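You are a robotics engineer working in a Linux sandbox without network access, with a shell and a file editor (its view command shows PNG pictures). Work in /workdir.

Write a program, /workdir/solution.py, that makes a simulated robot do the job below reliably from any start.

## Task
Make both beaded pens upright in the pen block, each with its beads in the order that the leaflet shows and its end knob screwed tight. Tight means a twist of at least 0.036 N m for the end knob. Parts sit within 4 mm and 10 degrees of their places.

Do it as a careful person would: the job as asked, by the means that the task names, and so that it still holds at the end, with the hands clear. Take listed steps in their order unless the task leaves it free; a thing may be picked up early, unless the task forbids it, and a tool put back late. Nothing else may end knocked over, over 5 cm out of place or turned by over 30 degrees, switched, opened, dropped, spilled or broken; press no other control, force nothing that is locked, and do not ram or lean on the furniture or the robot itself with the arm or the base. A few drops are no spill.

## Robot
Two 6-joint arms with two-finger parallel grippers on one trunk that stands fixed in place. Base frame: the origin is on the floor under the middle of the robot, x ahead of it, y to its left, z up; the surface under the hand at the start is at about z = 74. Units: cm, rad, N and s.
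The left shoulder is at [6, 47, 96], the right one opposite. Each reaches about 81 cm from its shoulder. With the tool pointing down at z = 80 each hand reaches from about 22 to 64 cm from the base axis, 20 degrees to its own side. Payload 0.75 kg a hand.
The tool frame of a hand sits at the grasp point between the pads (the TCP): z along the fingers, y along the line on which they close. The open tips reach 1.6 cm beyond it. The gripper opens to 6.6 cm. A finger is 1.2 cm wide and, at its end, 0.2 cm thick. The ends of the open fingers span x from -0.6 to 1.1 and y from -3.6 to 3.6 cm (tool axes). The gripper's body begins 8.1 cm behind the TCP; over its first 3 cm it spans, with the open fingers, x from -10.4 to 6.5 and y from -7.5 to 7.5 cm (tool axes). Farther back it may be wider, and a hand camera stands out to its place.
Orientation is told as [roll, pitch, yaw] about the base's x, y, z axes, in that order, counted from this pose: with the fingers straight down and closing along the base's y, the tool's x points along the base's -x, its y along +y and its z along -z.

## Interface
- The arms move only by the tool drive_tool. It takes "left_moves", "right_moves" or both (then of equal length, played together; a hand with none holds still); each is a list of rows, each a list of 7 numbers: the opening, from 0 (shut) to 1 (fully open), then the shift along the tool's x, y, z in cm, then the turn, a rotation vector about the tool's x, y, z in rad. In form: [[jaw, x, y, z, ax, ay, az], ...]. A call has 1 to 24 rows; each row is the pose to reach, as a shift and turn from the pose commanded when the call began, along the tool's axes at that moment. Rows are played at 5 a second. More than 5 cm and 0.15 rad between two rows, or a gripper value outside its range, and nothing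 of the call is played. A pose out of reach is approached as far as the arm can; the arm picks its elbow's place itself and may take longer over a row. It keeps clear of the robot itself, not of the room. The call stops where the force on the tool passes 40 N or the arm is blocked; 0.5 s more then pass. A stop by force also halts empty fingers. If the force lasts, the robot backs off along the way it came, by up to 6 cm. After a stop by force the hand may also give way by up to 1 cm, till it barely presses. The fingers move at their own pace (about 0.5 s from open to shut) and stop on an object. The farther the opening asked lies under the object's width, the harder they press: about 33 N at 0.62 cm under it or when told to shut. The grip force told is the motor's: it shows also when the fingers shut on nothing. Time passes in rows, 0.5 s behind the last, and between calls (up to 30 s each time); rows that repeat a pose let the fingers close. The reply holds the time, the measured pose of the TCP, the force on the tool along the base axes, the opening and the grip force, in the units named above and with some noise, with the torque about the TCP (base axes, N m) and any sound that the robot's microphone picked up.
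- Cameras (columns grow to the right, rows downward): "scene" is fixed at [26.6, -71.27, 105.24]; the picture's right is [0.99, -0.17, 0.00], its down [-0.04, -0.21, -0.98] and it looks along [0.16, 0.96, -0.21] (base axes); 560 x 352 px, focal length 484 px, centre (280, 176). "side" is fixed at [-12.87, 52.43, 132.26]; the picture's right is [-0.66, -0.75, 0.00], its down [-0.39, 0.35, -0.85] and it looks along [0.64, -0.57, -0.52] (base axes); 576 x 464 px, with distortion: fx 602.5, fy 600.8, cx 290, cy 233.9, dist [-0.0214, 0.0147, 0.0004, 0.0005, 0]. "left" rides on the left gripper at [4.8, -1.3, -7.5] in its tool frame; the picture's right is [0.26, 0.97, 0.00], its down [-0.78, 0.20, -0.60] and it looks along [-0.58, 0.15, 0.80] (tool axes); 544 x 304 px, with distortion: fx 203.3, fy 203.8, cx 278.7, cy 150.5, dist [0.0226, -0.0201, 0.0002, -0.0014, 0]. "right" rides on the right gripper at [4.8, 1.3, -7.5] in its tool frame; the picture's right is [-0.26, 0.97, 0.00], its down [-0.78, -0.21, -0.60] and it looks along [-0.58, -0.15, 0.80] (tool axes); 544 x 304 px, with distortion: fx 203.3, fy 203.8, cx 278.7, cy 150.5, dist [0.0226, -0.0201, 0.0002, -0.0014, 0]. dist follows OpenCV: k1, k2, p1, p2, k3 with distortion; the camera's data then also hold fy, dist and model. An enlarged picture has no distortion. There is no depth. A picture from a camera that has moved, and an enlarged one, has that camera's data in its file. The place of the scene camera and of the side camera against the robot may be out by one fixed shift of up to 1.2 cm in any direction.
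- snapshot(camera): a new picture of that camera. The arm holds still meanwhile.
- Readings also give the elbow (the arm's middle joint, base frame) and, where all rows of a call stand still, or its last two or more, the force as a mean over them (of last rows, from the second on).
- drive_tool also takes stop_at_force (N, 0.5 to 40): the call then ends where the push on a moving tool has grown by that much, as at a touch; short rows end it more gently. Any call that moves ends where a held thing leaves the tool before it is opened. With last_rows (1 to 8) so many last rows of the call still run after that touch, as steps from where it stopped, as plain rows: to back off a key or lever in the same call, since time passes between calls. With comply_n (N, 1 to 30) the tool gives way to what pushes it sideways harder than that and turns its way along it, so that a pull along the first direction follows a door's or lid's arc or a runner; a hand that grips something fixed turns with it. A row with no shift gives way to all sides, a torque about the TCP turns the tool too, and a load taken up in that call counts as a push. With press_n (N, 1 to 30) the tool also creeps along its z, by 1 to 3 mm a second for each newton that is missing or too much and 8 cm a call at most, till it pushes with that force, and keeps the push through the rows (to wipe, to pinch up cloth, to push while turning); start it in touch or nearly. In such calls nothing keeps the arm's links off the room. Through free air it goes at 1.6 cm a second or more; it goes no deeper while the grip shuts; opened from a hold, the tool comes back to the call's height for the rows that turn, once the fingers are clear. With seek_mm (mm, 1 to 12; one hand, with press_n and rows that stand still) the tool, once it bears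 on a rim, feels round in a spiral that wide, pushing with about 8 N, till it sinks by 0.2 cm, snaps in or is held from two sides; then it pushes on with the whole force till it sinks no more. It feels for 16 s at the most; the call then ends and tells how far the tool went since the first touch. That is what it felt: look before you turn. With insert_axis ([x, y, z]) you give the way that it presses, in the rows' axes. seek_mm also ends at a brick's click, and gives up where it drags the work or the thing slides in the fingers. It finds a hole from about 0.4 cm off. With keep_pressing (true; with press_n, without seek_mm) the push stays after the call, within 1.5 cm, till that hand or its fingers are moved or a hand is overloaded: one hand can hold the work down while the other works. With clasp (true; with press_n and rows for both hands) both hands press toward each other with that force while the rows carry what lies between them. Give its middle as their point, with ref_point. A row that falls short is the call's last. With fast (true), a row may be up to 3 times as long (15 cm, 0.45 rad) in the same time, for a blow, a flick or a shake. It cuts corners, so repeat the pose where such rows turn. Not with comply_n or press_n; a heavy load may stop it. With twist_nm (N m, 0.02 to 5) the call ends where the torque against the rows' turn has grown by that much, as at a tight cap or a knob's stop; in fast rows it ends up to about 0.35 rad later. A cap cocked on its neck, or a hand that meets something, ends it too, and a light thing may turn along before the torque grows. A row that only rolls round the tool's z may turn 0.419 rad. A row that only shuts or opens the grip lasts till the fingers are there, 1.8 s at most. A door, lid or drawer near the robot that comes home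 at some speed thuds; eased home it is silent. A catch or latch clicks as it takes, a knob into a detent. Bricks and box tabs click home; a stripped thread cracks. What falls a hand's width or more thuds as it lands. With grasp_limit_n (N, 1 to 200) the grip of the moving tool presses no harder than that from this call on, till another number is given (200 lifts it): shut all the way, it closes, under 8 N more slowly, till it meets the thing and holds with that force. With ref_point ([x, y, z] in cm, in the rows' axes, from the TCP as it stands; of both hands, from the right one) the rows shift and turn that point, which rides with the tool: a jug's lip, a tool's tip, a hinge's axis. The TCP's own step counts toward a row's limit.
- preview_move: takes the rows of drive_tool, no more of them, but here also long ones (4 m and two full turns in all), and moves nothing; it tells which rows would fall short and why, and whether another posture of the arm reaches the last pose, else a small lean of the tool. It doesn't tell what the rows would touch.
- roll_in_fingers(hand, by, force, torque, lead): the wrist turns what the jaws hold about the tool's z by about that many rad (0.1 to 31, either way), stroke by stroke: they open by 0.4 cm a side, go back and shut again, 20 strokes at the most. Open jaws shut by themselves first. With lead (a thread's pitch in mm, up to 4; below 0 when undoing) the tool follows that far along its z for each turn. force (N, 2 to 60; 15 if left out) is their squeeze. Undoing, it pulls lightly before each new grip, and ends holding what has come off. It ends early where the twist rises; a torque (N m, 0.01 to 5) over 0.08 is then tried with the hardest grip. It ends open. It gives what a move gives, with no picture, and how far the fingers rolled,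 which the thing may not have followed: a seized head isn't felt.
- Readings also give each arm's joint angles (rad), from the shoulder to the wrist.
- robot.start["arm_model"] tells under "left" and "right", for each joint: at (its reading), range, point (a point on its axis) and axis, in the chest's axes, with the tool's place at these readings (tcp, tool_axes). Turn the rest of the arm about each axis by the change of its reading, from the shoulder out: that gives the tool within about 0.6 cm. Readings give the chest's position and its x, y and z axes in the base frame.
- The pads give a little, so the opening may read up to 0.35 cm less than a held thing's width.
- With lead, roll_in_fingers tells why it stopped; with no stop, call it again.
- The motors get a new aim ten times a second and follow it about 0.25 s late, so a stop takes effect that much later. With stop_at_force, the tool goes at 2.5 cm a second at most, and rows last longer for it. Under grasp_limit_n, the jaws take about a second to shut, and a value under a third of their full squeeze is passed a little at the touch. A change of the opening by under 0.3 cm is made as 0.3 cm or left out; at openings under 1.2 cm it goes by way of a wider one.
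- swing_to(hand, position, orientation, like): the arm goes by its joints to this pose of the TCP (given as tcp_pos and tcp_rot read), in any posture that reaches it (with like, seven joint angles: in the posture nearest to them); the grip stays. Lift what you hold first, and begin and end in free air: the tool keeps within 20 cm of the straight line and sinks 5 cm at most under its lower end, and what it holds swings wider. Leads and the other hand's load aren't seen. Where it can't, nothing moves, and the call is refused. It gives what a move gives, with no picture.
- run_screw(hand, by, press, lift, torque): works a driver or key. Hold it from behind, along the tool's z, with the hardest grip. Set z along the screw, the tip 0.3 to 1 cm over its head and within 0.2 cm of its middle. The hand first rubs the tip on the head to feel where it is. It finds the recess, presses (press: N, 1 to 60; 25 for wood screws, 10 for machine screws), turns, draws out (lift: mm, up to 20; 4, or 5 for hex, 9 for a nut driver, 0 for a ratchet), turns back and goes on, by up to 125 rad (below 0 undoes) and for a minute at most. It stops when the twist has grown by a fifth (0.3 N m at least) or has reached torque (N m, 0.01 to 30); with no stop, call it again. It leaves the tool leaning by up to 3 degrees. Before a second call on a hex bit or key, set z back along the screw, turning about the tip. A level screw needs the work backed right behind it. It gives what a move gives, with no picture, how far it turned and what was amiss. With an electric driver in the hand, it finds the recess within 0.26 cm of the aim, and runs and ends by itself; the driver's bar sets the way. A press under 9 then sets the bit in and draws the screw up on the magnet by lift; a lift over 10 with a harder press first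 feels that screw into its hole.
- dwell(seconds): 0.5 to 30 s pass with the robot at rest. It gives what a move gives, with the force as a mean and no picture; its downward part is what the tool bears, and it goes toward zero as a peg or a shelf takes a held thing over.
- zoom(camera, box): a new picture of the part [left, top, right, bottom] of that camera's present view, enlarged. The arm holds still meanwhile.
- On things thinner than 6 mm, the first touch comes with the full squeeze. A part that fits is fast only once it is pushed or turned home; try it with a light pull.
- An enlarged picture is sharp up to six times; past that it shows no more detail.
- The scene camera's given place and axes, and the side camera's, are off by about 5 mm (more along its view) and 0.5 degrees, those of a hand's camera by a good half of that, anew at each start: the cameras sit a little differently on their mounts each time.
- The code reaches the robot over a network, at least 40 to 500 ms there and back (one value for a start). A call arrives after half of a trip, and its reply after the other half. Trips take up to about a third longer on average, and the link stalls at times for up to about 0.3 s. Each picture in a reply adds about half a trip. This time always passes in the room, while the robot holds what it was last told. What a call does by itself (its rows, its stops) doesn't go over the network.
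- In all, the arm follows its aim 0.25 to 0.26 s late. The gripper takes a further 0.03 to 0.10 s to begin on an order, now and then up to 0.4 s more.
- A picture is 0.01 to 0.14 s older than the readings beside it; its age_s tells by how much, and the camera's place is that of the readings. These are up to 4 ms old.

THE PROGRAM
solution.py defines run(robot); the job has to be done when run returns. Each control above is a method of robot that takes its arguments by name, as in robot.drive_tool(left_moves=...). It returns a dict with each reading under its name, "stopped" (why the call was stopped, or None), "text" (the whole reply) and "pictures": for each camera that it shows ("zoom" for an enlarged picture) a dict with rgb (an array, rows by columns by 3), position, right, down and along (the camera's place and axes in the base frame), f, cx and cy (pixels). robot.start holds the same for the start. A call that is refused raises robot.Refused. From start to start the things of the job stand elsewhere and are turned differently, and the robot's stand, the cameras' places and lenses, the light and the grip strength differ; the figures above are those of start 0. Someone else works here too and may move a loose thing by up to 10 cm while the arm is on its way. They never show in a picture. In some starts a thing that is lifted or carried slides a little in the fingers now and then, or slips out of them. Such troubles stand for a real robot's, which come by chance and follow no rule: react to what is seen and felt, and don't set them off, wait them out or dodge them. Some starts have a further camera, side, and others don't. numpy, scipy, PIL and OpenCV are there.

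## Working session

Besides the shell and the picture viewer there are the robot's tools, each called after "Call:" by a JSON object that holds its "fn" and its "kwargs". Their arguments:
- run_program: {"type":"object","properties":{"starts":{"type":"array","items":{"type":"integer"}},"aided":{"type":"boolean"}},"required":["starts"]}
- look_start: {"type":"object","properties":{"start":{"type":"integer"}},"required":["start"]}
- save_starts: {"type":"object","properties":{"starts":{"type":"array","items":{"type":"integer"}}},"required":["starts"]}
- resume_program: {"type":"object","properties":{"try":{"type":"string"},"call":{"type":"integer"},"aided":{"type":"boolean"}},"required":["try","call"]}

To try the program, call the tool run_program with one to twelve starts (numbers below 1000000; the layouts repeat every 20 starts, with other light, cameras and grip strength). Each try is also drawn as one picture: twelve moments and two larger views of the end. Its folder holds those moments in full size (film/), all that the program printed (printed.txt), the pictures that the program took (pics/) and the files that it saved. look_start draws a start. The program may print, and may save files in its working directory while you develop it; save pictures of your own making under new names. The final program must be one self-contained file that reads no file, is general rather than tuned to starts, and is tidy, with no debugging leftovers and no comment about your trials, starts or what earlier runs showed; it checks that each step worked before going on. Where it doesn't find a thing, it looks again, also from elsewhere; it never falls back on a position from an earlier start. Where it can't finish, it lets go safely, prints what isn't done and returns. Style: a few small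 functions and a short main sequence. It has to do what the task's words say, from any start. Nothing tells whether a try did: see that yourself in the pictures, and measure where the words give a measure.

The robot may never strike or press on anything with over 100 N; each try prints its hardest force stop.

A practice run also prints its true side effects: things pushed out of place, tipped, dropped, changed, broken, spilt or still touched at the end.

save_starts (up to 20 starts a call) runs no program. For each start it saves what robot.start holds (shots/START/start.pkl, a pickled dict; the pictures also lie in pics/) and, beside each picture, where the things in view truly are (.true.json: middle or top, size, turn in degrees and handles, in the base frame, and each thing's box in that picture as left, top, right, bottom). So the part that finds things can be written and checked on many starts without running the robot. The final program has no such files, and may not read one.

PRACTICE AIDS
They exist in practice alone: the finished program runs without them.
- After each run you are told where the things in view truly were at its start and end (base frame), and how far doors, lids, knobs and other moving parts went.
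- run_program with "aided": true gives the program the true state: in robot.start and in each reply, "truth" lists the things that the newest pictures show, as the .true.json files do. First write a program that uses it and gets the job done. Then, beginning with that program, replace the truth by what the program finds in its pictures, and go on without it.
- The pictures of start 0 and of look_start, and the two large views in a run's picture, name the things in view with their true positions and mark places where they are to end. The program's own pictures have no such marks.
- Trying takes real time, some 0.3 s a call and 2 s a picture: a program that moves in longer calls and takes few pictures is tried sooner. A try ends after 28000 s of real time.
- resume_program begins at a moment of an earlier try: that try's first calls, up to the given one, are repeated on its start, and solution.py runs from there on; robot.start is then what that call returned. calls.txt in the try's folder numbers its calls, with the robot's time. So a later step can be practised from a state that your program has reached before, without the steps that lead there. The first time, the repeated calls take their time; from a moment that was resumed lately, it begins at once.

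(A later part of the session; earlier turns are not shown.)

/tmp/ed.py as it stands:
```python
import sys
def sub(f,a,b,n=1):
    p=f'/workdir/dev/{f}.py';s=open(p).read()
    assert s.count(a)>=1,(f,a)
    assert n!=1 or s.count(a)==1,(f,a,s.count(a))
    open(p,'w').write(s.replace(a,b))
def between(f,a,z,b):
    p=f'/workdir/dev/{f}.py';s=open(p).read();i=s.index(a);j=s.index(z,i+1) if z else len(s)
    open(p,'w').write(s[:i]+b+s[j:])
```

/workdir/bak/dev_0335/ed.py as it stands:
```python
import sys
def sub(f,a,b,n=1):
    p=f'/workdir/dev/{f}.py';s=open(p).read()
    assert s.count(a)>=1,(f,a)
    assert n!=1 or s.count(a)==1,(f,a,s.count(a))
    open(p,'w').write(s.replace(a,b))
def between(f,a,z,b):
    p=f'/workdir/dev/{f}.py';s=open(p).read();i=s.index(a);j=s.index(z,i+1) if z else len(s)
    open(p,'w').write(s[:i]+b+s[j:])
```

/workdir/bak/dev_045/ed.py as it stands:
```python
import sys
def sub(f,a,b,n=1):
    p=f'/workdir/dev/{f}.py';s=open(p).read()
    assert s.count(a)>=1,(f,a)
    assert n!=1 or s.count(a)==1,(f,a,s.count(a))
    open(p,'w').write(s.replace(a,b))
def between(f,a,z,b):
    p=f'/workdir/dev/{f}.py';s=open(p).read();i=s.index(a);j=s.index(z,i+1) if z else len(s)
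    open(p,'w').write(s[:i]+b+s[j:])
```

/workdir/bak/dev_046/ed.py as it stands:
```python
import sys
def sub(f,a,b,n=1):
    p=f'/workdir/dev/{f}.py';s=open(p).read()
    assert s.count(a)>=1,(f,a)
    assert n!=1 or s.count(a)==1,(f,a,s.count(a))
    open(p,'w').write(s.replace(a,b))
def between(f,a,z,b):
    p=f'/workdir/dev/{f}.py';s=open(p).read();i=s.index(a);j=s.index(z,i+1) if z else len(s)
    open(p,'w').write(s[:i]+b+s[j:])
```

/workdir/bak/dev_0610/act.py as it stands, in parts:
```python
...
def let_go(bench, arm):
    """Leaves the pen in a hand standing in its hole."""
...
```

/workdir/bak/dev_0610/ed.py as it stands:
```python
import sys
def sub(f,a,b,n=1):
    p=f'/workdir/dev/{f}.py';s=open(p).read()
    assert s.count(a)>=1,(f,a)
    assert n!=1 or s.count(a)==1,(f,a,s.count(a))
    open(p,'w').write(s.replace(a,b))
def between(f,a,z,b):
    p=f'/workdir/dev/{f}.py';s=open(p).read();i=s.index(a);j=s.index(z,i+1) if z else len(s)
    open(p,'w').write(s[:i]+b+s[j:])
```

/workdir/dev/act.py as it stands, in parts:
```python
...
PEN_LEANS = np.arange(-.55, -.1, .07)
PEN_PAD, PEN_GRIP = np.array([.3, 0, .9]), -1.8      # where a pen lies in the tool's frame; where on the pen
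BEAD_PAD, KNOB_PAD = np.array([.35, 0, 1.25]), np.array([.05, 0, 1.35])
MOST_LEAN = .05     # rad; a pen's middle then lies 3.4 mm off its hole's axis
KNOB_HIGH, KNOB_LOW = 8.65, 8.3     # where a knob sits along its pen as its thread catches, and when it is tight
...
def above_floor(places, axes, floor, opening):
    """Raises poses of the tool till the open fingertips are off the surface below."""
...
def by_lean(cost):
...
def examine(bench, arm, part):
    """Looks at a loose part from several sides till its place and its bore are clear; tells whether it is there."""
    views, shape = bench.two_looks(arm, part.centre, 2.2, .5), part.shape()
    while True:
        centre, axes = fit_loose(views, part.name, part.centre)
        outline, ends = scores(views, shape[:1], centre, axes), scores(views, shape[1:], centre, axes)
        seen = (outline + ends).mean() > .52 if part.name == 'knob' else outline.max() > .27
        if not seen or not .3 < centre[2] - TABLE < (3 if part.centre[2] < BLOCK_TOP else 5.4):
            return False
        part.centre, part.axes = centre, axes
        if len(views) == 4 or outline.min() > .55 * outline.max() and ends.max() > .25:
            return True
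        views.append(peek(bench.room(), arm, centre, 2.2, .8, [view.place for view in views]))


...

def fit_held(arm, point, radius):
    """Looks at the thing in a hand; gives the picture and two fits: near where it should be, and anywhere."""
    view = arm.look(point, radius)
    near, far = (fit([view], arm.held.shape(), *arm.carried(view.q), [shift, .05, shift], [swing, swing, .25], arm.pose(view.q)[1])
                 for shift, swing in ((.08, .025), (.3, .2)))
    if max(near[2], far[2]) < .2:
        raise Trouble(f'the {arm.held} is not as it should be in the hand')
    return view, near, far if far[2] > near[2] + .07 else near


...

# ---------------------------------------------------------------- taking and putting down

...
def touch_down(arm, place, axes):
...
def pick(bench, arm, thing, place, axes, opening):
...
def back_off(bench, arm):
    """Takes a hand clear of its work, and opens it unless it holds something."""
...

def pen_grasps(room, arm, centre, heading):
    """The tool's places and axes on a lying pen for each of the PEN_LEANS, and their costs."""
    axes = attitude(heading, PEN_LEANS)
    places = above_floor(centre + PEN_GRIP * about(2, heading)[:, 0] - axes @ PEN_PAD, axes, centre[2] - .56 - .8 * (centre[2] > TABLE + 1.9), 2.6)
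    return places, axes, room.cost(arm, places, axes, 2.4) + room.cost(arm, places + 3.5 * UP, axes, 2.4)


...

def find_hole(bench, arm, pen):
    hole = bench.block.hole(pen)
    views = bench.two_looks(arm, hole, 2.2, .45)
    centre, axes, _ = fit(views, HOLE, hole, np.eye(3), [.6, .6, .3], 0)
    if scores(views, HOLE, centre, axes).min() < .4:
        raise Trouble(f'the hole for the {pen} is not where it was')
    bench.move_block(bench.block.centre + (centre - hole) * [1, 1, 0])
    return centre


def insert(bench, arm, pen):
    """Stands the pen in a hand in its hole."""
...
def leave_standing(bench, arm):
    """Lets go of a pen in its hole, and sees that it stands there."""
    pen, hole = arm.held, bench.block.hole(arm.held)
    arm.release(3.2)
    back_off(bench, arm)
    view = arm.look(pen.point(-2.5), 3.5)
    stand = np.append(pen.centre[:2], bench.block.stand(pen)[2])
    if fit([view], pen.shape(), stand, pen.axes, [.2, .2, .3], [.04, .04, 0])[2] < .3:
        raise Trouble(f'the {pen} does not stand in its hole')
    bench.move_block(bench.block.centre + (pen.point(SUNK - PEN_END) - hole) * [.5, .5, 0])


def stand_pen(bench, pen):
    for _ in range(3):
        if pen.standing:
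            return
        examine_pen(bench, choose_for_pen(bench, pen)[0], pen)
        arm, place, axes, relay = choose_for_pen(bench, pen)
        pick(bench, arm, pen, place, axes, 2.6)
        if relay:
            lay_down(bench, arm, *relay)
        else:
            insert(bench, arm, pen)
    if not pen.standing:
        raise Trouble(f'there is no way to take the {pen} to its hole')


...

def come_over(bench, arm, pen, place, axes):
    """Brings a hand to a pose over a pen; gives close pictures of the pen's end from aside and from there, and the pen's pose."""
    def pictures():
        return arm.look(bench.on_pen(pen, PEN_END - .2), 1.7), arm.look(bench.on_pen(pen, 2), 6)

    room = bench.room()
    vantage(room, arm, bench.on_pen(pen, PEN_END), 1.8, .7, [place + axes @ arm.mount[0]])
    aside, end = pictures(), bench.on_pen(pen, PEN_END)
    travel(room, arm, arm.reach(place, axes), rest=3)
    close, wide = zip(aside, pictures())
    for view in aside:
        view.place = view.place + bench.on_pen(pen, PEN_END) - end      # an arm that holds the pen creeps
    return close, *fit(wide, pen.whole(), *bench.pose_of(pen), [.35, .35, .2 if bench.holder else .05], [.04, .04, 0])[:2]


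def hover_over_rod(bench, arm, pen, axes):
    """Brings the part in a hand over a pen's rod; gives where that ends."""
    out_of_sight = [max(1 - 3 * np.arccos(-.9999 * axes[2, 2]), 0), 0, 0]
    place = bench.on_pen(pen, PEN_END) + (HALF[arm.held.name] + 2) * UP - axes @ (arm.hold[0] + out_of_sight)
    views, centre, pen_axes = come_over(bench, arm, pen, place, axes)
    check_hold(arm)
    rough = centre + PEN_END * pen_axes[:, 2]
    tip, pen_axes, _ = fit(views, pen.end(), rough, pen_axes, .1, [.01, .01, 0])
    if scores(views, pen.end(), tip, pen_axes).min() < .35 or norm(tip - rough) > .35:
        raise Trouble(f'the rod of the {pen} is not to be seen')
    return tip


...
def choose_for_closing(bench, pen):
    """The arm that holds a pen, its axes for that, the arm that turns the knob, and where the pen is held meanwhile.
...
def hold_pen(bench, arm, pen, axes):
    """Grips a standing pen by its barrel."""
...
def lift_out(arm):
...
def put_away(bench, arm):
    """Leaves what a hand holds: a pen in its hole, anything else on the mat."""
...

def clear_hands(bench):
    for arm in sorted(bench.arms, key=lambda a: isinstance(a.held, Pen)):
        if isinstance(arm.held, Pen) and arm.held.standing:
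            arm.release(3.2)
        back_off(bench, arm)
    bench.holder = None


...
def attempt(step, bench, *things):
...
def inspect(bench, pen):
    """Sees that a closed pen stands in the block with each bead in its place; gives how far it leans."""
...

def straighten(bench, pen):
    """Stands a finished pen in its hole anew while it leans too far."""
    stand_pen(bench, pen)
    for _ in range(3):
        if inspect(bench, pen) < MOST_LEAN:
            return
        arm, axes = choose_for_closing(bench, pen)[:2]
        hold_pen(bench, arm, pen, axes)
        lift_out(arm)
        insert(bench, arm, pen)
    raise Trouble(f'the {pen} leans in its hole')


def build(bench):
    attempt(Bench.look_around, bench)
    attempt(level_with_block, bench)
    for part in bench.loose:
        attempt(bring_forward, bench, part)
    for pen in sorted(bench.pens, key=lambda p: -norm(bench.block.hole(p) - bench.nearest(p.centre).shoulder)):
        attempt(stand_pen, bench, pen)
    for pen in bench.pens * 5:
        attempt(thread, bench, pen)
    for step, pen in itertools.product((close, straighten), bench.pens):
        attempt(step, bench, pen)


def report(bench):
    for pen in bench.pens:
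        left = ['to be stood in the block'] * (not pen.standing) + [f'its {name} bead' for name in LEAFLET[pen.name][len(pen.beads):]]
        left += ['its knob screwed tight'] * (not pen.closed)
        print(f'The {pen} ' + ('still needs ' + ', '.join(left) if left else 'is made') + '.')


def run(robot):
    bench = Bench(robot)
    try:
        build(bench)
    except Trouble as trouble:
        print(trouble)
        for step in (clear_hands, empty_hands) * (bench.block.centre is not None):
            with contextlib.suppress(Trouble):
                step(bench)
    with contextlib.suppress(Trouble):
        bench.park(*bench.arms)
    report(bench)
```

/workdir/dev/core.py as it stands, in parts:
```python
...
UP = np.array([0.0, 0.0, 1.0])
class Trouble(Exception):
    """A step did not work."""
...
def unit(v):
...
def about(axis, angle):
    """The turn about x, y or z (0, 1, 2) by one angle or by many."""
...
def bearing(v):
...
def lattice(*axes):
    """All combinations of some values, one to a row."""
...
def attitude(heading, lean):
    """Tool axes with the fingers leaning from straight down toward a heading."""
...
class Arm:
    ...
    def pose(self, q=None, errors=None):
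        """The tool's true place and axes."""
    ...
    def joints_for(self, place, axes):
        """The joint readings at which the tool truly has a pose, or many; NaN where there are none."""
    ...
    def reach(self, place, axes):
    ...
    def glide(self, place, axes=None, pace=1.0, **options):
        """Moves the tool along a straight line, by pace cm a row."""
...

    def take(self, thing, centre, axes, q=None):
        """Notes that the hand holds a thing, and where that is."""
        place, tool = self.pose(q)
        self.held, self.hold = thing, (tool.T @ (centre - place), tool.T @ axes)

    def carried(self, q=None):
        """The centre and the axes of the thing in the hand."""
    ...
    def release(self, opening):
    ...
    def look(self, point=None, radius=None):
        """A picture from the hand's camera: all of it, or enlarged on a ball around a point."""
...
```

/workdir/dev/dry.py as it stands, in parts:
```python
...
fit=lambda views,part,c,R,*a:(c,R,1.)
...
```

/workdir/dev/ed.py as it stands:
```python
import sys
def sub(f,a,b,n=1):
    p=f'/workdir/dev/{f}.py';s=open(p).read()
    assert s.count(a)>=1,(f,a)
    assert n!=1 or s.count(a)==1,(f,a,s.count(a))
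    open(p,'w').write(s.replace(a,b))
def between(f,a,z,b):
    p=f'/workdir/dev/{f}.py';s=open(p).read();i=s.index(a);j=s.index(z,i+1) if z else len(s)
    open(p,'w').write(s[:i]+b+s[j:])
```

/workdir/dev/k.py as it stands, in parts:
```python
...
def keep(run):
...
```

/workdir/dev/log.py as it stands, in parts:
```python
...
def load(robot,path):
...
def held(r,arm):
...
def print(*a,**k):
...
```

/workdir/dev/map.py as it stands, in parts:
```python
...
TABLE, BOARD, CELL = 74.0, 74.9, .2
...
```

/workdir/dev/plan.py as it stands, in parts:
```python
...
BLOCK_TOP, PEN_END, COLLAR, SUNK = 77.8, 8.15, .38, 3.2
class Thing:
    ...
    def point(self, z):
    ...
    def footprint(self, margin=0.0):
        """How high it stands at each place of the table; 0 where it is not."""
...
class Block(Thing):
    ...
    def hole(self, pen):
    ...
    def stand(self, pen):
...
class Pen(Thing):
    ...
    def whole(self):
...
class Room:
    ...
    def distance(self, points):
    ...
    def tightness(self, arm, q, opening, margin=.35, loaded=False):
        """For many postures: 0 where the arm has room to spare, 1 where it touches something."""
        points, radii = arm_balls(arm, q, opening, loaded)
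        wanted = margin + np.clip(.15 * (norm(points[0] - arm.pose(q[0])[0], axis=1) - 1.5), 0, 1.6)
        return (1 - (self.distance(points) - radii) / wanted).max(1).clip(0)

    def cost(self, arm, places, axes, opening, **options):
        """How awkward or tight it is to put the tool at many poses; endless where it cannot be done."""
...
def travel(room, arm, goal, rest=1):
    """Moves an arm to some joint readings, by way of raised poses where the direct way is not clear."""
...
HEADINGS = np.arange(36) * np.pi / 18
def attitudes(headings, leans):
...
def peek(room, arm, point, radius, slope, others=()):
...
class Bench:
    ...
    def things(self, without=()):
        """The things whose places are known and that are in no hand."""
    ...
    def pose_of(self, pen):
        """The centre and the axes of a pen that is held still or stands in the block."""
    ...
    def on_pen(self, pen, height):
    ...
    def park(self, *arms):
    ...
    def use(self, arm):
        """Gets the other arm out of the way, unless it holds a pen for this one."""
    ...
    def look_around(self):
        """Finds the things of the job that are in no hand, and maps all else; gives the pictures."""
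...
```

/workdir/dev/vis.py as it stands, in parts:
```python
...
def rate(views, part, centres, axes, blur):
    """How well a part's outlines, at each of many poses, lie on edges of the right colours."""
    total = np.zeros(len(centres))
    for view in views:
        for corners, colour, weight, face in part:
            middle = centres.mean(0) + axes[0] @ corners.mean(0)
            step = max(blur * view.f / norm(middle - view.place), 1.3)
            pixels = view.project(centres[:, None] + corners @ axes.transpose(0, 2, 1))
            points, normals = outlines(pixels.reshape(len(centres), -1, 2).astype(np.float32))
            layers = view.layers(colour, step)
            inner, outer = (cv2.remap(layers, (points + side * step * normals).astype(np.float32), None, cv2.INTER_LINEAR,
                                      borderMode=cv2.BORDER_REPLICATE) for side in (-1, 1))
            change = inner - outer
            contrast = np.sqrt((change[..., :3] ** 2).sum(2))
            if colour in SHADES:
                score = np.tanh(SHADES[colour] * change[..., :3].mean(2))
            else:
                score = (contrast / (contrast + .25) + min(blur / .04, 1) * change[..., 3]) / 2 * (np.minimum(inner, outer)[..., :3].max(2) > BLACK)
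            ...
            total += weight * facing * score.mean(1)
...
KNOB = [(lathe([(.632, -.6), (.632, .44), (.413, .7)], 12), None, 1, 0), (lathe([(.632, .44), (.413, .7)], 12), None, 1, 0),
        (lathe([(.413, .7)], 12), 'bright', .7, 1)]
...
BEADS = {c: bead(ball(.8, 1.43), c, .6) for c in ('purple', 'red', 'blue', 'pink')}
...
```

View /workdir/v/t.jpg

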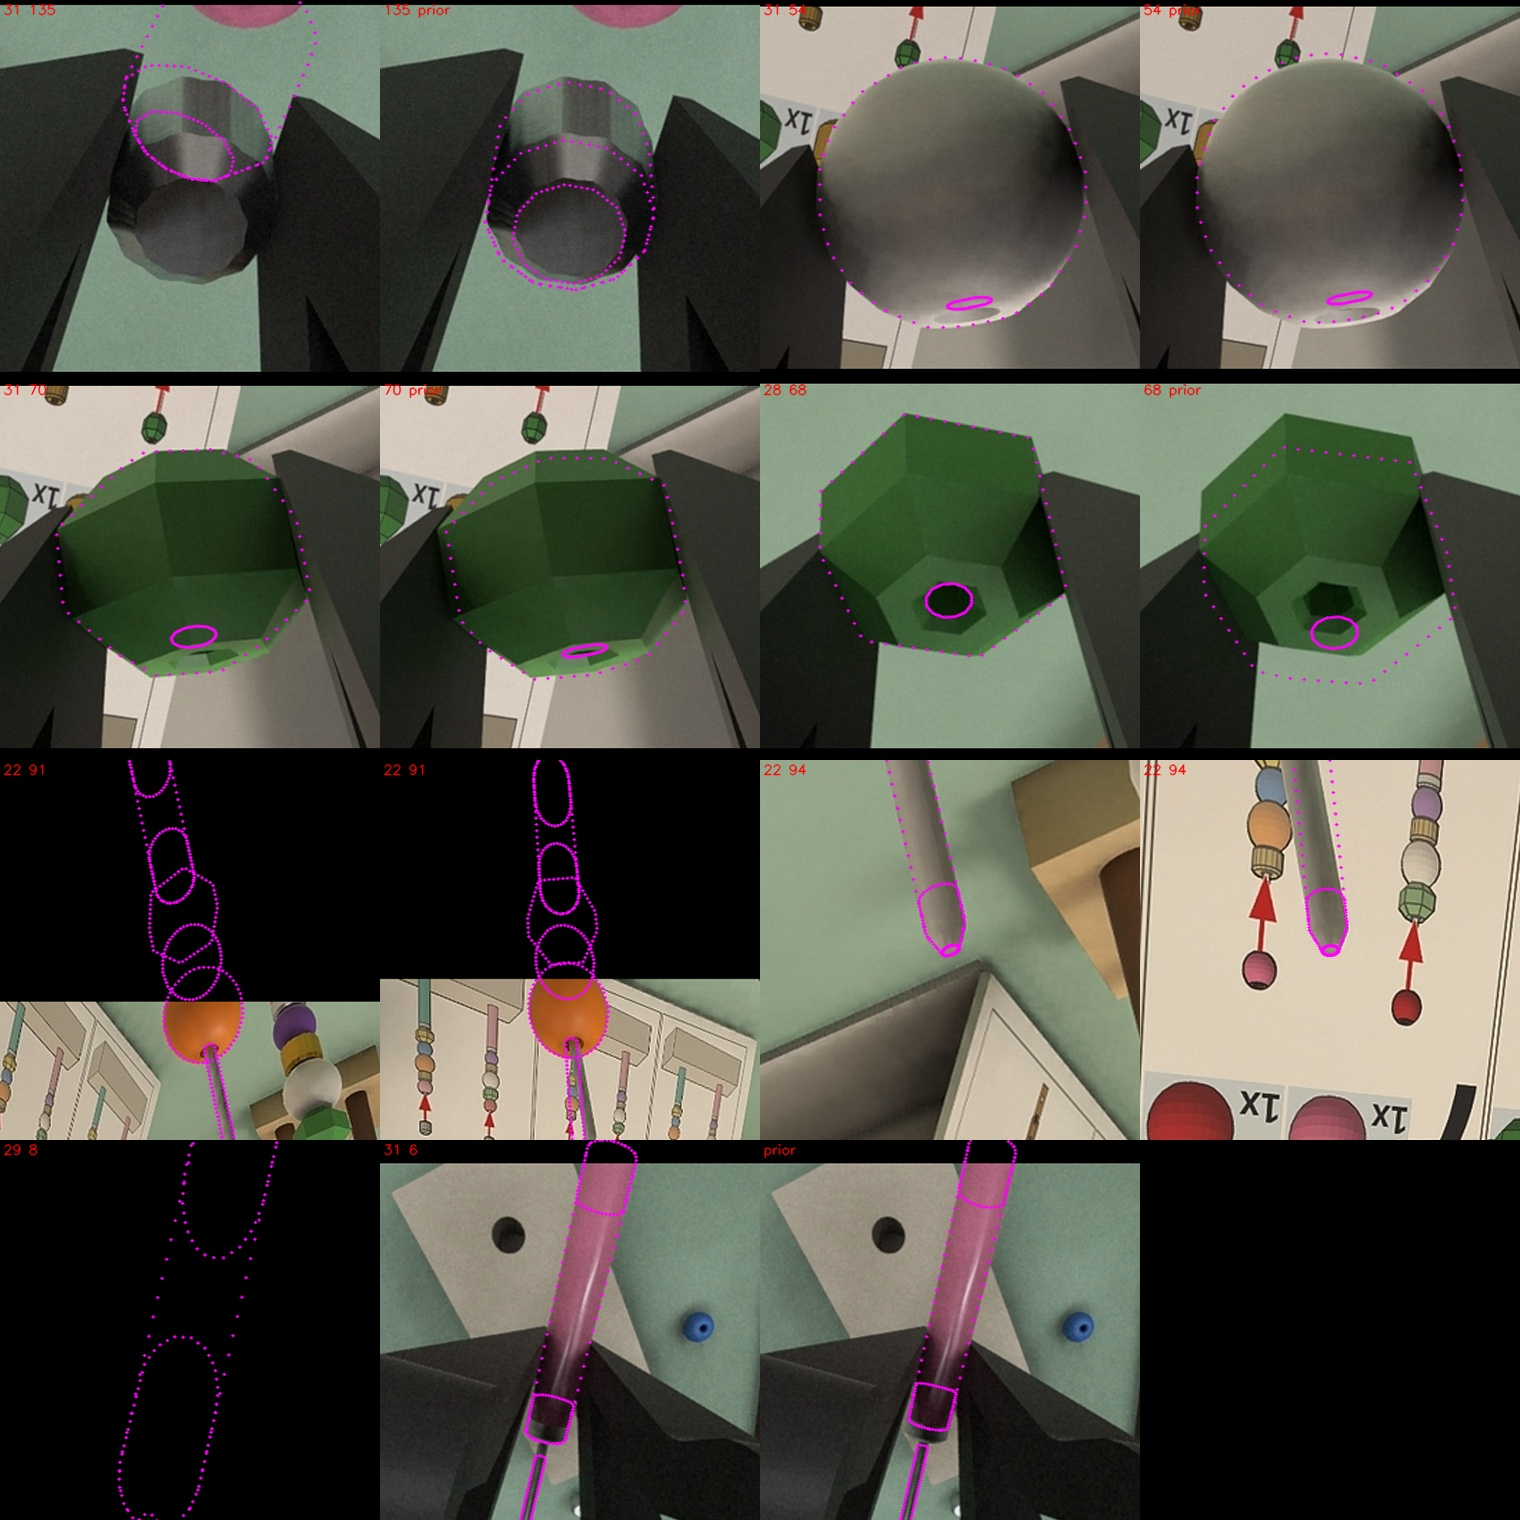

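```bash
cd /workdir; cat dev/off.py dev/dry.py dev/b.py; cat > dev/_v.py <<'E'
exec(open('/workdir/dev/k.py').read())
import re,glob,collections
D=collections.defaultdict(list)
for run in sorted(glob.glob('/workdir/runs/04[56]_start*')):
    run=run.split('/')[-1]
    K=keep(run);name=None
    for l in open(f'/workdir/runs/{run}/log.txt').read().splitlines():
        m=re.search(r'picked (\w+)( \w+)?',l)
        if m: name=m.group(1) if m.group(2)!=' pen' else None
        m=re.search(r'#(\d+) held.* w (\S+)',l)
        if m and name and float(m.group(2))>1.1:
            _,V,c0,R0,c,R=K[int(m.group(1))];v=V[0]
            side=1 if v.arm=='left' else -1
            M=np.array([[.26*side,.97,0],[-.78,.2*side,-.6],[-.58,.15*side,.8]]).T
            T=v.axes@np.linalg.inv(M);ray=unit(c0-v.place);perp=unit(np.cross(T[:,1],ray));F=np.array([perp,np.cross(ray,perp),ray]).T
            shape=BEADS[name][:1] if name!='knob' else [(k[0],None,1,0) for k in KNOB]
            a=fit(V,shape,c0,R0,[.08,.05,.25],[0,0,.25],F);b=fit(V,shape,c0,R0,[.3,.05,.25],[0,0,.25],F)
            D[name].append(np.r_[(a[0]-c0)@F,a[2],(b[0]-c0)@F,b[2]])
            if norm((a[0]-b[0])@F[:,0])>.08 or abs((a[0]-c0)@F[:,0])>.13: print(run,m.group(1),name,D[name][-1].round(2))
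            name=None
for n,d in D.items():
    d=np.array(d);print(n,len(d),'mean',d[:,:3].mean(0).round(2),'sd',d[:,:3].std(0).round(2),'min score',d[:,3].min().round(2))
E
dev/py dev/_v.py
```

```text
import sys,pickle,glob,time,os
for _f in os.environ.get('PARTS','core vis').split():
    if os.path.exists(f'/workdir/dev/{_f}.py'): exec(compile(open(f'/workdir/dev/{_f}.py').read(),_f,'exec'))
from sheet import *
np.set_printoptions(precision=2,suppress=True,linewidth=200)
class Fake: pass
def undump(d):
    v=View.__new__(View);v.__dict__.update(d);v.cache={};return v
def draw(v,part,c,R,im=None,col=(255,0,255)):
    im=v.rgb.copy() if im is None else im
    for corners,colour,w,face in part:
        if face and face*R[:,2]@unit(v.place-c)<.15: continue
        p=v.project(c+corners@R.T).astype(np.float32)
        pts,_=outlines(p[None]);
        for x in pts[0]: cv2.circle(im,tuple(np.clip(x*16,-1e6,1e6).astype(int).tolist()),16,col,-1,cv2.LINE_AA,4)
    return im
def groups(f):
    L=pickle.load(open(f,'rb'));G={}
    for t,d in L['close']: G.setdefault(tuple(t['centre']),(t,[]))[1].append(undump(d))
    return list(G.values())
import json,warnings;warnings.simplefilter('ignore')
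def logfile(s): return [f for f in sorted(glob.glob(f'/workdir/runs/*_start{s}/log.pkl')) if f.split('/')[3][:3] in('008','009','027','028')][-1]
def layout(s):
    L=pickle.load(open(logfile(s),'rb'));T={}
    for f in glob.glob(f'/workdir/shots/{s}/pics/*.true.json'):
        for t in json.load(open(f))['things']: T[tuple(t['centre'])]=t
    return [undump(d) for d in L['views']],list(T.values()),L
# kinematic dry run with stubbed vision: checks the planner's logic
import os;os.environ['PARTS']='core vis map plan act'
exec(open('/workdir/dev/off.py').read())
import traceback
class V0: pass
def play(self,aims,**o):
    aims=list(aims);N[0]+=1+len(aims)//25;N[2]+=len(aims);self.aim=aims[-1].copy();self.q=self.aim.copy()
    if 'twist_nm' in o:
        TW[0]+=1
        if TW[0]%9 in(8,0): self.reply=dict(self.reply,stopped='torque grew');raise Stopped('twist')
    self.reply={self.name+'_width':self.opening or 1.1,'stopped':None}
def look(self,point=None,radius=None):
    N[0]+=1;N[1]+=1;v=V0();v.q=self.q;v.place=self.camera_pose(self.q)[0];return v
Arm.play,Arm.look,Arm.PLAY=play,look,np.zeros(6);Arm.bearing_down=lambda s:0
fit=lambda views,part,c,R,*a:(c,R,1.)
def fit_loose(views,name,c):
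    p=min(B.loose,key=lambda p:norm(p.centre-c));return c,TRUE.pop(id(p),np.eye(3))
scores=lambda views,*a:np.ones(len(views))
def wrapf(n,f):
    g=globals()[n]
    def h(*a,**k):
        r=g(*a,**k);row.append(f(a,r));return r
    globals()[n]=h
wrapf('put_down',lambda a,r:f'put({a[1].name[0]})');wrapf('lay_down',lambda a,r:f'LAY');wrapf('pick',lambda a,r:a[1].name[0]+':'+a[2].name[:3])
wrapf('choose_for_closing',lambda a,r:f'[hold {r[0].name[0]} {"" if r[3] is None else r[3].round()}]')
for s in map(int,sys.argv[1:]):
    B=pickle.load(open(f'/tmp/bench{s}.pkl','rb'));B.holder=None;V,T,L=layout(s);t0=time.time();row=[];N=[0,0,0];TW=[0];TRUE={}
    off=(B.block.centre-[t for t in T if t['name']=='pen block'][0]['centre'])*[1,1,0]
    for p in B.loose:
        t=min(T,key=lambda t:norm((p.centre-off-t['centre'])[:2]));p.centre=np.append(p.centre[:2],t['centre'][2]);TRUE[id(p)]=about(2,np.radians(t['yaw']+90))@about(1,np.radians(min(t['tilt'],180-t['tilt'])))
    for a in B.arms: a.q=B.lookout(a,*PARK);a.aim=a.q.copy()
    Bench.look_around=lambda *a:0;is_seated=lambda *a:True;filled=lambda *a:1;stays_on=lambda *a:True
    def attempt(step,*a): step(*a)
    try: build(B)
    except Exception as e: row.append('FAIL '+str(e)+' @'+' '.join(f.name for f in traceback.extract_tb(e.__traceback__)[2:]))
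    print(s,' '.join(row),N,round(time.time()-t0),flush=True)
import os;os.environ['PARTS']='core vis map plan'
exec(open('/workdir/dev/off.py').read())
for s in map(int,sys.argv[1:]):
    V,T,L=layout(s);t0=time.time()
    r=Fake();r.start=pickle.load(open(f'shots/{s}/start.pkl','rb'));B=Bench(r)
    for a,e in zip(B.arms,L['errors']): a.errors=e
    B.survey=lambda:V;calibrate=lambda *a:pickle.load(open(f'/tmp/terr{s}.pkl','rb'))[0]
    B.look_around();del B.survey
    off=B.block.centre-[t for t in T if t['name']=='pen block'][0]['centre']
    bad=[p.name for p in B.loose if p.centre is None or min(norm((p.centre-off-t['centre'])[:2]) for t in T if 'bead' in t['name'] or 'knob' in t['name'])>1.1]
    for a in B.arms: a.robot=None
    pickle.dump(B,open(f"/tmp/bench{s}.pkl","wb"));print(s,bad,flush=True);continue
    away = cv2.dilate(B.tall, disc(1)) < TABLE + 3
    for p in B.pens:
        M=[coloured(V,p.name,z)*away for z in TABLE+np.array([2.2,1.4,.6])];mask=norm(CELLS-p.point(-3.5)[:2],axis=2)>6
        G=max([find_oblong(m*mask,6.7,1.0) for m in M],key=lambda f:f[0]);row.append(f'{p.name} {p.standing} z {p.centre[2]:.1f} {max(find_oblong(m,6.7,1.0)[0] for m in M):.2f} other {G[0]:.2f} {G[1]}')
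    print(s,round(B.front,1),bad,round(t1-t0),*row,flush=True)
045_start21 61 white [ 0.1  -0.06 -0.37  0.21  0.29 -0.01  0.42  0.22]
045_start21 81 green [-0.16  0.02 -0.21  0.41 -0.16  0.03 -0.17  0.41]
045_start23 56 white [-0.18 -0.01 -0.64  0.18 -0.71 -0.01 -0.55  0.24]
045_start23 70 green [ 0.16 -0.01  0.07  0.46  0.16 -0.01  0.08  0.46]
045_start26 45 white [ 0.05 -0.01 -0.1   0.2  -0.93  0.05  0.13  0.19]
045_start26 87 knob [-0.1   0.02  0.02  0.55 -0.6  -0.02 -0.11  0.45]
045_start26 105 knob [ 0.    0.03 -0.03  0.55 -0.66 -0.06  0.19  0.56]
045_start27 46 white [-0.03 -0.03 -0.13  0.16 -1.59 -0.07 -0.37  0.26]
045_start27 96 knob [-0.17  0.01  0.31  0.59 -0.17  0.01  0.33  0.59]
045_start30 70 white [-0.01  0.01  0.02  0.15 -1.36  0.04 -0.74  0.24]
045_start30 114 knob [-0.05 -0.01 -0.08  0.72 -0.22  0.1   0.22  0.51]
045_start36 88 knob [0.01 0.03 0.35 0.55 0.72 0.01 0.17 0.48]
046_start22 56 white [ 0.02  0.03  0.03  0.16 -0.69 -0.01  0.13  0.18]
046_start28 68 green [0.23 0.01 0.1  0.53 0.23 0.01 0.1  0.53]
046_start28 107 knob [-0.02 -0.    0.03  0.62 -0.65  0.02  0.02  0.45]
046_start28 122 knob [ 0.01 -0.01  0.09  0.77 -0.49  0.03  0.56  0.48]
046_start29 104 knob [-0.15  0.    0.09  0.66 -0.15  0.    0.1   0.66]
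046_start31 115 knob [0.05 0.02 0.2  0.51 0.75 0.01 0.24 0.52]
purple 14 mean [0.  0.  0.1] sd [0.03 0.02 0.08] min score 0.29
yellow 12 mean [ 0.01  0.   -0.05] sd [0.04 0.03 0.09] min score 0.46
gold 26 mean [-0.03 -0.    0.1 ] sd [0.04 0.02 0.1 ] min score 0.29
blue 12 mean [-0.   -0.01  0.14] sd [0.03 0.02 0.1 ] min score 0.36
white 12 mean [-0.02 -0.   -0.1 ] sd [0.07 0.03 0.2 ] min score 0.15
orange 12 mean [-0.02 -0.01  0.13] sd [0.05 0.01 0.08] min score 0.38
green 14 mean [ 0.02  0.01 -0.02] sd [0.09 0.02 0.14] min score 0.39
red 12 mean [-0.02  0.    0.12] sd [0.03 0.02 0.11] min score 0.34
pink 12 mean [ 0.   -0.    0.05] sd [0.05 0.02 0.06] min score 0.33
knob 24 mean [-0.02  0.    0.04] sd [0.06 0.02 0.13] min score 0.51
```

```bash
cd /workdir; cat >> dev/k.py <<'E'
def bench_of(run,step):
    G=globals()
    class U(pickle.Unpickler):
        def persistent_load(s,k): return None if k=='robot' else G[k[6:]]
    return U(open(f'/workdir/runs/{run}/ck_{step}.pkl','rb')).load()[1]
E
ls runs/046_start24/*.pkl; cat > dev/_v.py <<'E'
exec(open('/workdir/dev/k.py').read())
B=bench_of('046_start24',15)
for pen in B.pens:
    print(pen,pen.centre,pen.axes[:,2],B.block.hole(pen))
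    room, upright = B.room([pen]), attitudes(HEADINGS, np.pi / 2 + PEN_LEANS)[0]
    for arm in B.arms:
        pl,ax,c=pen_grasps(room, arm, pen.centre, bearing(pen.axes[:, 2]))
        q=arm.joints_for(pl,ax);ok=np.isfinite(q[:,0])
        print(arm.name,'pick',c,'reach',ok, room.tightness(arm,q[ok],2.4) if ok.any() else '')
        print('   ins',by_lean(sum(room.cost(arm, B.block.stand(pen) + (PEN_GRIP + lift) * UP - upright @ PEN_PAD, upright, 2.4) for lift in (0, 5))))
H=np.maximum.reduce([B.fixed]+[t.footprint() for t in B.things()])
im=cv2.applyColorMap(np.clip((H-74)*20,0,255).astype(np.uint8),cv2.COLORMAP_JET)[::-1,::-1]
cv2.imwrite('/workdir/v/t.jpg',cv2.resize(im,None,fx=2,fy=2,interpolation=cv2.INTER_NEAREST))
E
dev/py dev/_v.py
```

```text
runs/046_start24/ck_1.pkl
runs/046_start24/ck_15.pkl
runs/046_start24/ck_2.pkl
runs/046_start24/keep.pkl
pink pen [51.59 25.99 76.2 ] [-0.86  0.51  0.  ] [47.64  3.34 77.8 ]
left pick [ 6.81  5.2   7.03 12.87   inf   inf   inf] reach [ True  True  True  True  True False False] [0.62 0.62 0.62 0.02 0.62]
   ins [0.63 0.63 0.61 0.6  0.6  0.62 0.68]
right pick [inf inf inf inf inf inf inf] reach [False False False False False False False] 
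   ins [1.01 1.   0.96 0.94 0.9  0.91 1.01]
teal pen [48.79 21.19 76.2 ] [-0.86  0.51  0.  ] [55.51  1.94 77.8 ]
left pick [inf inf inf inf inf inf inf] reach [False False False False False False False] 
   ins [1.09 1.08 1.06 1.05 1.   0.99 1.43]
right pick [inf inf inf inf inf inf inf] reach [False False False False False False False] 
   ins [1.69 1.67 1.63 1.64 1.54 1.54 1.79]
```

View /workdir/v/t.jpg

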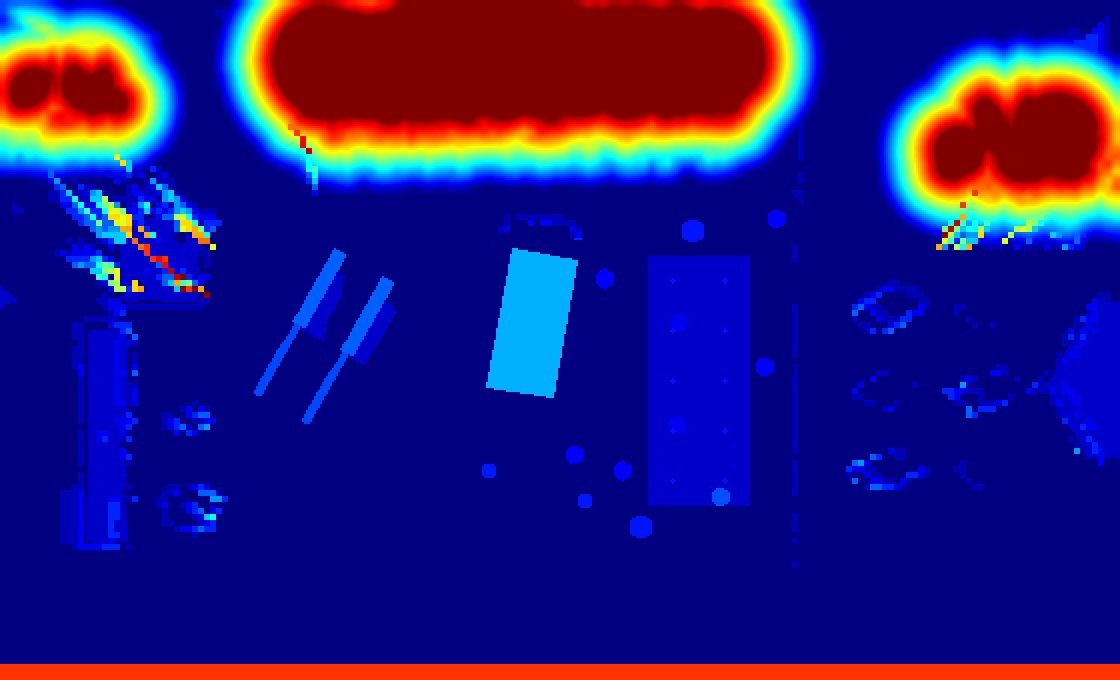

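View /workdir/runs/046_start24/film/00_0s.png

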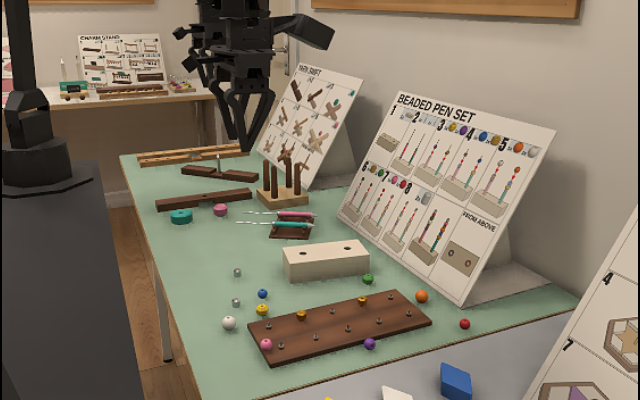

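```bash
cd /workdir; cat > dev/_e.py <<'E'
from ed import *
sub('vis','''            inner, outer = (cv2.remap(layers, (points + side * step * normals).astype(np.float32), None, cv2.INTER_LINEAR,
                                      borderMode=cv2.BORDER_REPLICATE) for side in (-1, 1))
''','''            inner, outer = (cv2.remap(layers, np.float32(points + side * step * normals), None, cv2.INTER_LINEAR) for side in (-1, 1))
''')
between('act','def fit_held(','# ---------------------------------------------------------------- taking','''def fit_held(arm, shape, point, radius, swing):
    """Finds the thing in a hand near where it should be, or farther off if it shows much better there.

    Gives how far it lies from there across the camera's line of sight and along it, and its axes.
    """
    view = arm.look(point, radius)
    centre, axes = arm.carried(view.q)
    ray = unit(point - view.place)
    across = unit(np.cross(arm.pose()[1][:, 1], ray))
    frame = np.array([across, np.cross(ray, across), ray]).T
    near, far = (fit([view], shape, centre, axes, [shift, .05, .2], [k * swing, k * swing, .25], frame) for shift, k in ((.08, 1), (.3, 8)))
    found, axes, score = far if far[2] > max(near[2] + .1, .3) else near
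    if score < .1 or arm.shut:
        raise Trouble(f'the {arm.held} is not as it should be in the hand')
    along = ray * ((found - centre) @ ray)
    return found - centre - along, along, axes


def check_pen_hold(arm):
    """Sees how a pen lies between the fingers."""
    centre, axes = arm.carried()
    across, along, axes = fit_held(arm, arm.held.shape(), centre - 3.5 * axes[:, 2], 5, .025)
    arm.take(arm.held, centre + across + along * (1 if norm(across) > .4 else .25), axes)


def check_hold(arm):
    """Sees where a bead or a knob lies between the fingers; a small shift is only partly believed."""
    centre, axes = arm.carried()
    across, along, _ = fit_held(arm, [piece for piece in arm.held.shape() if not piece[3]], centre, 1.4, 0)
    arm.take(arm.held, centre + (across + along if norm(across) > .15 else .6 * across), axes)


''')
sub('core','''    def take(self, thing, centre, axes, q=None):
        """Notes that the hand holds a thing, and where that is."""
        place, tool = self.pose(q)''','''    def take(self, thing, centre, axes):
        """Notes that the hand holds a thing, and where that is."""
        place, tool = self.pose()''')
sub('act','''        if len(views) == 4 or outline.min() > .55 * outline.max() and ends.max() > .25:
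            return True
''','''        if len(views) == 4 or outline.min() > .55 * outline.max() and ends.max() > .25:
            return outline[-2:].max() > .1
''')
between('act','def pen_grasps(','def find_hole(','''def pen_grasps(room, arm, centre, heading, rolls=(0,)):
    """For each of the PEN_LEANS, the tool's place and axes on a lying pen, at the best of some rolls about it, and the cost."""
    roll, lean = lattice(rolls, PEN_LEANS).T
    axes, floor = about(2, heading) @ about(0, roll) @ attitude(0, lean), max(centre[2] - 1.36, TABLE)
    places = above_floor(centre + PEN_GRIP * about(2, heading)[:, 0] - axes @ PEN_PAD, axes, floor, 2.6)
    cost = room.cost(arm, places, axes, 2.4) + room.cost(arm, places + 3.5 * UP, axes, 2.4) + 15 * roll ** 2
    best = cost.reshape(len(rolls), -1).argmin(0) * len(PEN_LEANS) + np.arange(len(PEN_LEANS))
    return places[best], axes[best], cost[best]


def beds(bench, room):
    """Where a pen may be laid on the mat: its centres and headings."""
    for *spot, heading in lattice(np.arange(30, 52, 3), np.arange(-12, 20, 3), HEADINGS[::2]):
        centre = np.append(spot, TABLE + .56)
        shaft = centre + 2.5 * UP + np.outer(np.linspace(-9, 9, 13), about(2, heading)[:, 0])
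        if room.distance(shaft).min() > 2.9 and shaft[:, 0].min() > bench.front + 1:
            yield centre, heading


def choose_for_pen(bench, pen):
    """The best arm, place and axes to take a lying pen with, and a bed to lay it on for the other arm, if need be."""
    room, upright = bench.room([pen]), attitudes(HEADINGS, np.pi / 2 + PEN_LEANS)[0]
    picks = {arm: pen_grasps(room, arm, pen.centre, bearing(pen.axes[:, 2]), np.arange(-3, 4) * .12) for arm in bench.arms}
    inserts = {arm: by_lean(sum(room.cost(arm, bench.block.stand(pen) + (PEN_GRIP + lift) * UP - upright @ PEN_PAD, upright, 2.4)
                                for lift in (0, 5))) for arm in bench.arms}
    options = [(picks[arm][2] + inserts[arm], arm, None) for arm in bench.arms]
    for bed in beds(bench, room) if min(o[0].min() for o in options) > 12 else ():
        there = {arm: pen_grasps(room, arm, *bed)[2] for arm in bench.arms}
        later = 5 + min((there[arm] + inserts[arm]).min() for arm in bench.arms)
        options += [(picks[arm][2] + there[arm] + later, arm, bed) for arm in bench.arms]
    total, arm, bed = min(options, key=lambda o: o[0].min())
    if not np.isfinite(total.min()):
        raise Trouble(f'no arm can take the {pen} to its hole')
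    return arm, picks[arm][0][total.argmin()], picks[arm][1][total.argmin()], bed


def lay_down(bench, arm, bed=None):
    """Lays the pen in a hand on a bed, or on the handiest one."""
    pen, room = arm.held, bench.room()
    centre, heading = bed or min(beds(bench, room), key=lambda b: pen_grasps(room, arm, *b)[2].mean())
    axes = attitude(heading, -np.arcsin(arm.hold[1][2, 2]) + .05 * bool(pen.beads) * -1)
    place = above_floor((centre + (.1 + .35 * bool(pen.beads)) * UP - axes @ arm.hold[0])[None], axes[None], TABLE, 2.4)[0]
    travel(room, bench.use(arm), arm.reach(place + 4 * UP, axes))
    touch_down(arm, place, axes)
    arm.release(2.4)
    arm.glide(place + 4 * UP, axes)


''')
sub('act','''    view = arm.look(pen.point(-2.5), 3.5)
''','''    view = peek(bench.room(), arm, pen.point(-2.5), 3.5, 1.15)
''')
sub('act','''        arm, place, axes, relay = choose_for_pen(bench, pen)
        pick(bench, arm, pen, place, axes, 2.6)
        if relay:
            lay_down(bench, arm, *relay)
''','''        arm, place, axes, bed = choose_for_pen(bench, pen)
        pick(bench, arm, pen, place, axes, 2.6)
        if bed:
            check_pen_hold(arm)
            lay_down(bench, arm, bed)
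''')
between('act','def come_over(','def hover_over_rod(','''def come_over(bench, arm, pen, place, axes):
    """Brings a hand to a pose over a pen; gives close pictures of the pen's end from aside and from there, and the pen's pose."""
    room, camera = bench.room(), [place + axes @ arm.mount[0]]
    wide = [peek(room, arm, bench.on_pen(pen, 1), 5.5, .9, camera)]
    close = [peek(room, arm, bench.on_pen(pen, PEN_END), 1.8, .7, camera)]
    end = bench.on_pen(pen, PEN_END)
    travel(room, arm, arm.reach(place, axes), rest=3)
    wide.append(arm.look(bench.on_pen(pen, 3), 5))
    close.append(arm.look(end - .3 * UP, 1.6))
    close[0].place = close[0].place + bench.on_pen(pen, PEN_END) - end      # an arm that holds the pen creeps
    return close, *fit(wide, pen.whole(), *bench.pose_of(pen), [.35, .35, .2 if bench.holder else .05], [.04, .04, 0])[:2]


''')
sub('act','norm(tip - rough) > .35','norm(tip - rough) > .4')
between('act','def clear_hands(','def attempt(','''def let_go(bench):
    """After trouble: gets the hands clear of their work and empties them, a pen first."""
    for arm in sorted(bench.arms, key=lambda a: isinstance(a.held, Pen)):
        if isinstance(arm.held, Pen) and arm.held.standing:
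            arm.release(3.2)
        if arm is not bench.holder or not arm.held or arm.shut:
            back_off(bench, arm)
        if bench.holder and arm is not bench.holder:
            bench.park(arm)
    bench.holder = None
    for arm in sorted(bench.arms, key=lambda a: not isinstance(a.held, Pen)):
        try:
            if arm.held:
                put_away(bench, arm)
        except Trouble:
            back_off(bench, arm)
            if not isinstance(arm.held, Pen):
                raise
            lay_down(bench, arm)


def recover(bench):
    if bench.block.centre is not None:
        let_go(bench)
        bench.look_around()


''')
between('act','def straighten(','def build(','''def straighten(bench):
    """Stands the finished pens in their holes anew while they lean."""
    for most in MOST_LEAN:
        for pen in bench.pens:
            stand_pen(bench, pen)
        leaning = [pen for pen in bench.pens if inspect(bench, pen) > most]
        if not leaning:
            return
        for pen in leaning:
            arm, axes = choose_for_closing(bench, pen)[:2]
            hold_pen(bench, arm, pen, axes)
            lift_out(arm)
            insert(bench, arm, pen)
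    raise Trouble('a pen leans in its hole')


''')
sub('act','''    for step, pen in itertools.product((close, straighten), bench.pens):
        attempt(step, bench, pen)
''','''    for pen in bench.pens:
        attempt(close, bench, pen)
    attempt(straighten, bench)
''')
sub('act','''        for step in (clear_hands, empty_hands) * (bench.block.centre is not None):
            with contextlib.suppress(Trouble):
                step(bench)
''','''        with contextlib.suppress(Trouble):
            if bench.block.centre is not None:
                let_go(bench)
''')
sub('act',"MOST_LEAN = .05     # rad; a pen's middle then lies 3.4 mm off its hole's axis","MOST_LEAN = .02, .02, .02, .023, .05      # rad, round by round; at .023 a knob is 4 mm off the hole's axis")
sub('plan','''        return (1 - (self.distance(points) - radii) / wanted).max(1).clip(0)
''','''        tight = (1 - (self.distance(points) - radii) / wanted).max(1).clip(0)
        if loaded and isinstance(arm.held, Pen) and arm.held.beads and not arm.held.capped:
            return np.maximum(tight, np.arccos(.999 * arm.carried(q)[1][:, 2, 2]) ** 3 / 1.5)
        return tight
''')
sub('plan','"""For many postures: 0 where the arm has room to spare, 1 where it touches something."""','"""For many postures: 0 where the arm has room to spare, 1 where it touches something or may spill beads."""')
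E
dev/py dev/_e.py; cat > dev/_v.py <<'E'
exec(open('/workdir/dev/k.py').read())
B=bench_of('046_start24',15)
for pen in B.pens:
    arm,place,axes,bed=choose_for_pen(B,pen);print(pen,arm.name,place,axes[:,2],arm.joints_for(place,axes),bed)
    print(pen_grasps(B.room([pen]), B.arms[0], pen.centre, bearing(pen.axes[:, 2]), np.arange(-3, 4) * .12)[2])
# sign of the lean in lay_down
arm=B.arms[0];ax=attitude(.3,-.3);hold=ax.T@(about(2,.3)@about(1,np.pi/2));print(hold[:,2])
for d in (0,.05,-.05): print(d,(attitude(.3,np.arcsin(hold[2,2])+d)@hold)[:,2])
print(B.arms[0].limits)
E
dev/py dev/_v.py
```

```text
pink pen left [52.55 25.21 76.93] [ 0.4   0.02 -0.92] [-0.53  0.67  1.68  0.54  0.53  2.77] None
[3.52 2.7  2.28 2.27 2.56 2.86 3.01]
teal pen left [49.79 20.38 76.96] [ 0.35  0.06 -0.94] [-0.66  0.7   1.59  0.5   0.69  2.71] None
[2.69 2.18 1.88 1.75 1.74 1.83 2.  ]
[-0.96  0.   -0.3 ]
0 [0.96 0.3  0.  ]
0.05 [0.95 0.3  0.05]
-0.05 [ 0.95  0.3  -0.05]
[[-3.05  3.05]
 [-1.82  1.22]
 [ 0.03  3.11]
 [-3.05  3.05]
 [-1.83  2.2 ]
 [-3.05  3.05]]
```

```bash
cd /workdir; cat > dev/_e.py <<'E'
from ed import *
sub('act',"-np.arcsin(arm.hold[1][2, 2]) + .05 * bool(pen.beads) * -1)","np.arcsin(arm.hold[1][2, 2]) + .05 * bool(pen.beads))")
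sub('plan',"np.arccos(.999 * arm.carried(q)[1][:, 2, 2]) ** 3 / 1.5)","(np.arccos(.999 * arm.carried(q)[1][:, 2, 2]) / 1.65) ** 1.5)")
E
dev/py dev/_e.py; for f in runs/0[234]*/log.txt; do awk -v f=$f '/left the tool/ && prev !~ /grip/ && !/SAID/ {print f": "prev; print} {prev=$0}' $f | cut -c1-170; done | head -20; ls runs | tr '\n' ' ' | cut -c1-1500; grep -h SOUND runs/04*/log.txt | sort | uniq -c | head
```

```text
runs/040_start5/log.txt:  600   hangs False [ 0.   -0.06  8.98] [41.82 -7.3  92.94] [42.29 -6.95 82.92]
 601 STOP stopped in row 4 (right hand): the held thing left the tool; the commanded pose is now the measured one
runs/040_start5/log.txt:  601 STOP stopped in row 4 (right hand): the held thing left the tool; the commanded pose is now the measured one
 601 RECOVER <run_path>.Stopped: the right arm stopped: stopped in row 4 (right hand): the held thing left the tool; the commanded pose is now the measured one
runs/042_start13/log.txt:  669   roll None q5 -0.14 [-0.47  0.45  8.2 ] w 0.0 M 0.01 0.0
 669 RECOVER <run_path>.Stopped: the left arm stopped: stopped in row 7 (left hand): the held thing left the tool; the commanded pose is now the measured one
runs/042_start13/log.txt:  699   roll None q5 -0.26 [-0.77  0.2   8.53] w 0.0 M -0.04 0.04
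 699 RECOVER <run_path>.Stopped: the left arm stopped: stopped in row 7 (left hand): the held thing left the tool; the commanded pose is now the measured one
runs/042_start13/log.txt:  731   roll None q5 2.30 [0.53 0.31 8.41] w 0.0 M -0.01 -0.01
 731 RECOVER <run_path>.Stopped: the left arm stopped: stopped in row 6 (left hand): the held thing left the tool; the commanded pose is now the measured one
runs/042_start13/log.txt:     raise Stopped(f'the {self.name} arm stopped: {self.reply["stopped"]}')
<run_path>.Stopped: the left arm stopped: stopped in row 6 (left hand): the held thing left the tool; the commanded pose is now the measured one
runs/042_start9/log.txt:  561   
 561 RECOVER <run_path>.Stopped: the left arm stopped: stopped in row 3 (left hand): the held thing left the tool; the commanded pose is now the measured one
002_start1 003_start3 004_start3 005_start1 005_start12 005_start6 006_start1 007_start1 008_start14 008_start4 009_start0 009_start11 009_start7 009_start9 010_start17 011_start17 012_start17 013_start17 014_start17 015_start17 016_start17 017_start17 018_start17 019_start17 020_start17 021_start17 022_start17 023_start17 024_start17 025_start17 026_start17 027_start1 027_start10 027_start12 027_start13 027_start15 027_start16 027_start18 027_start2 027_start3 027_start5 027_start6 027_start8 028_start17 028_start19 029_start0 029_start5 029_start8 030_start0 031_start0 031_start5 031_start8 032_start0 033_start0 033_start5 033_start8 034_start0 035_start0 036_start0 036_start5 037_start0 038_start0 038_start5 038_start8 039_start5 040_start5 041_start5 042_start0 042_start13 042_start15 042_start18 042_start2 042_start9 043_start0 043_start13 043_start18 043_start2 044_start21 044_start23 044_start26 044_start27 044_start30 044_start36 045_start21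 045_start23 045_start26 045_start27 045_start30 045_start36 046_start22 046_start24 046_start25 046_start28 046_start29 046_start31 046_start32 
      1  589 SOUND thud
      1  857 SOUND thud, thud
```

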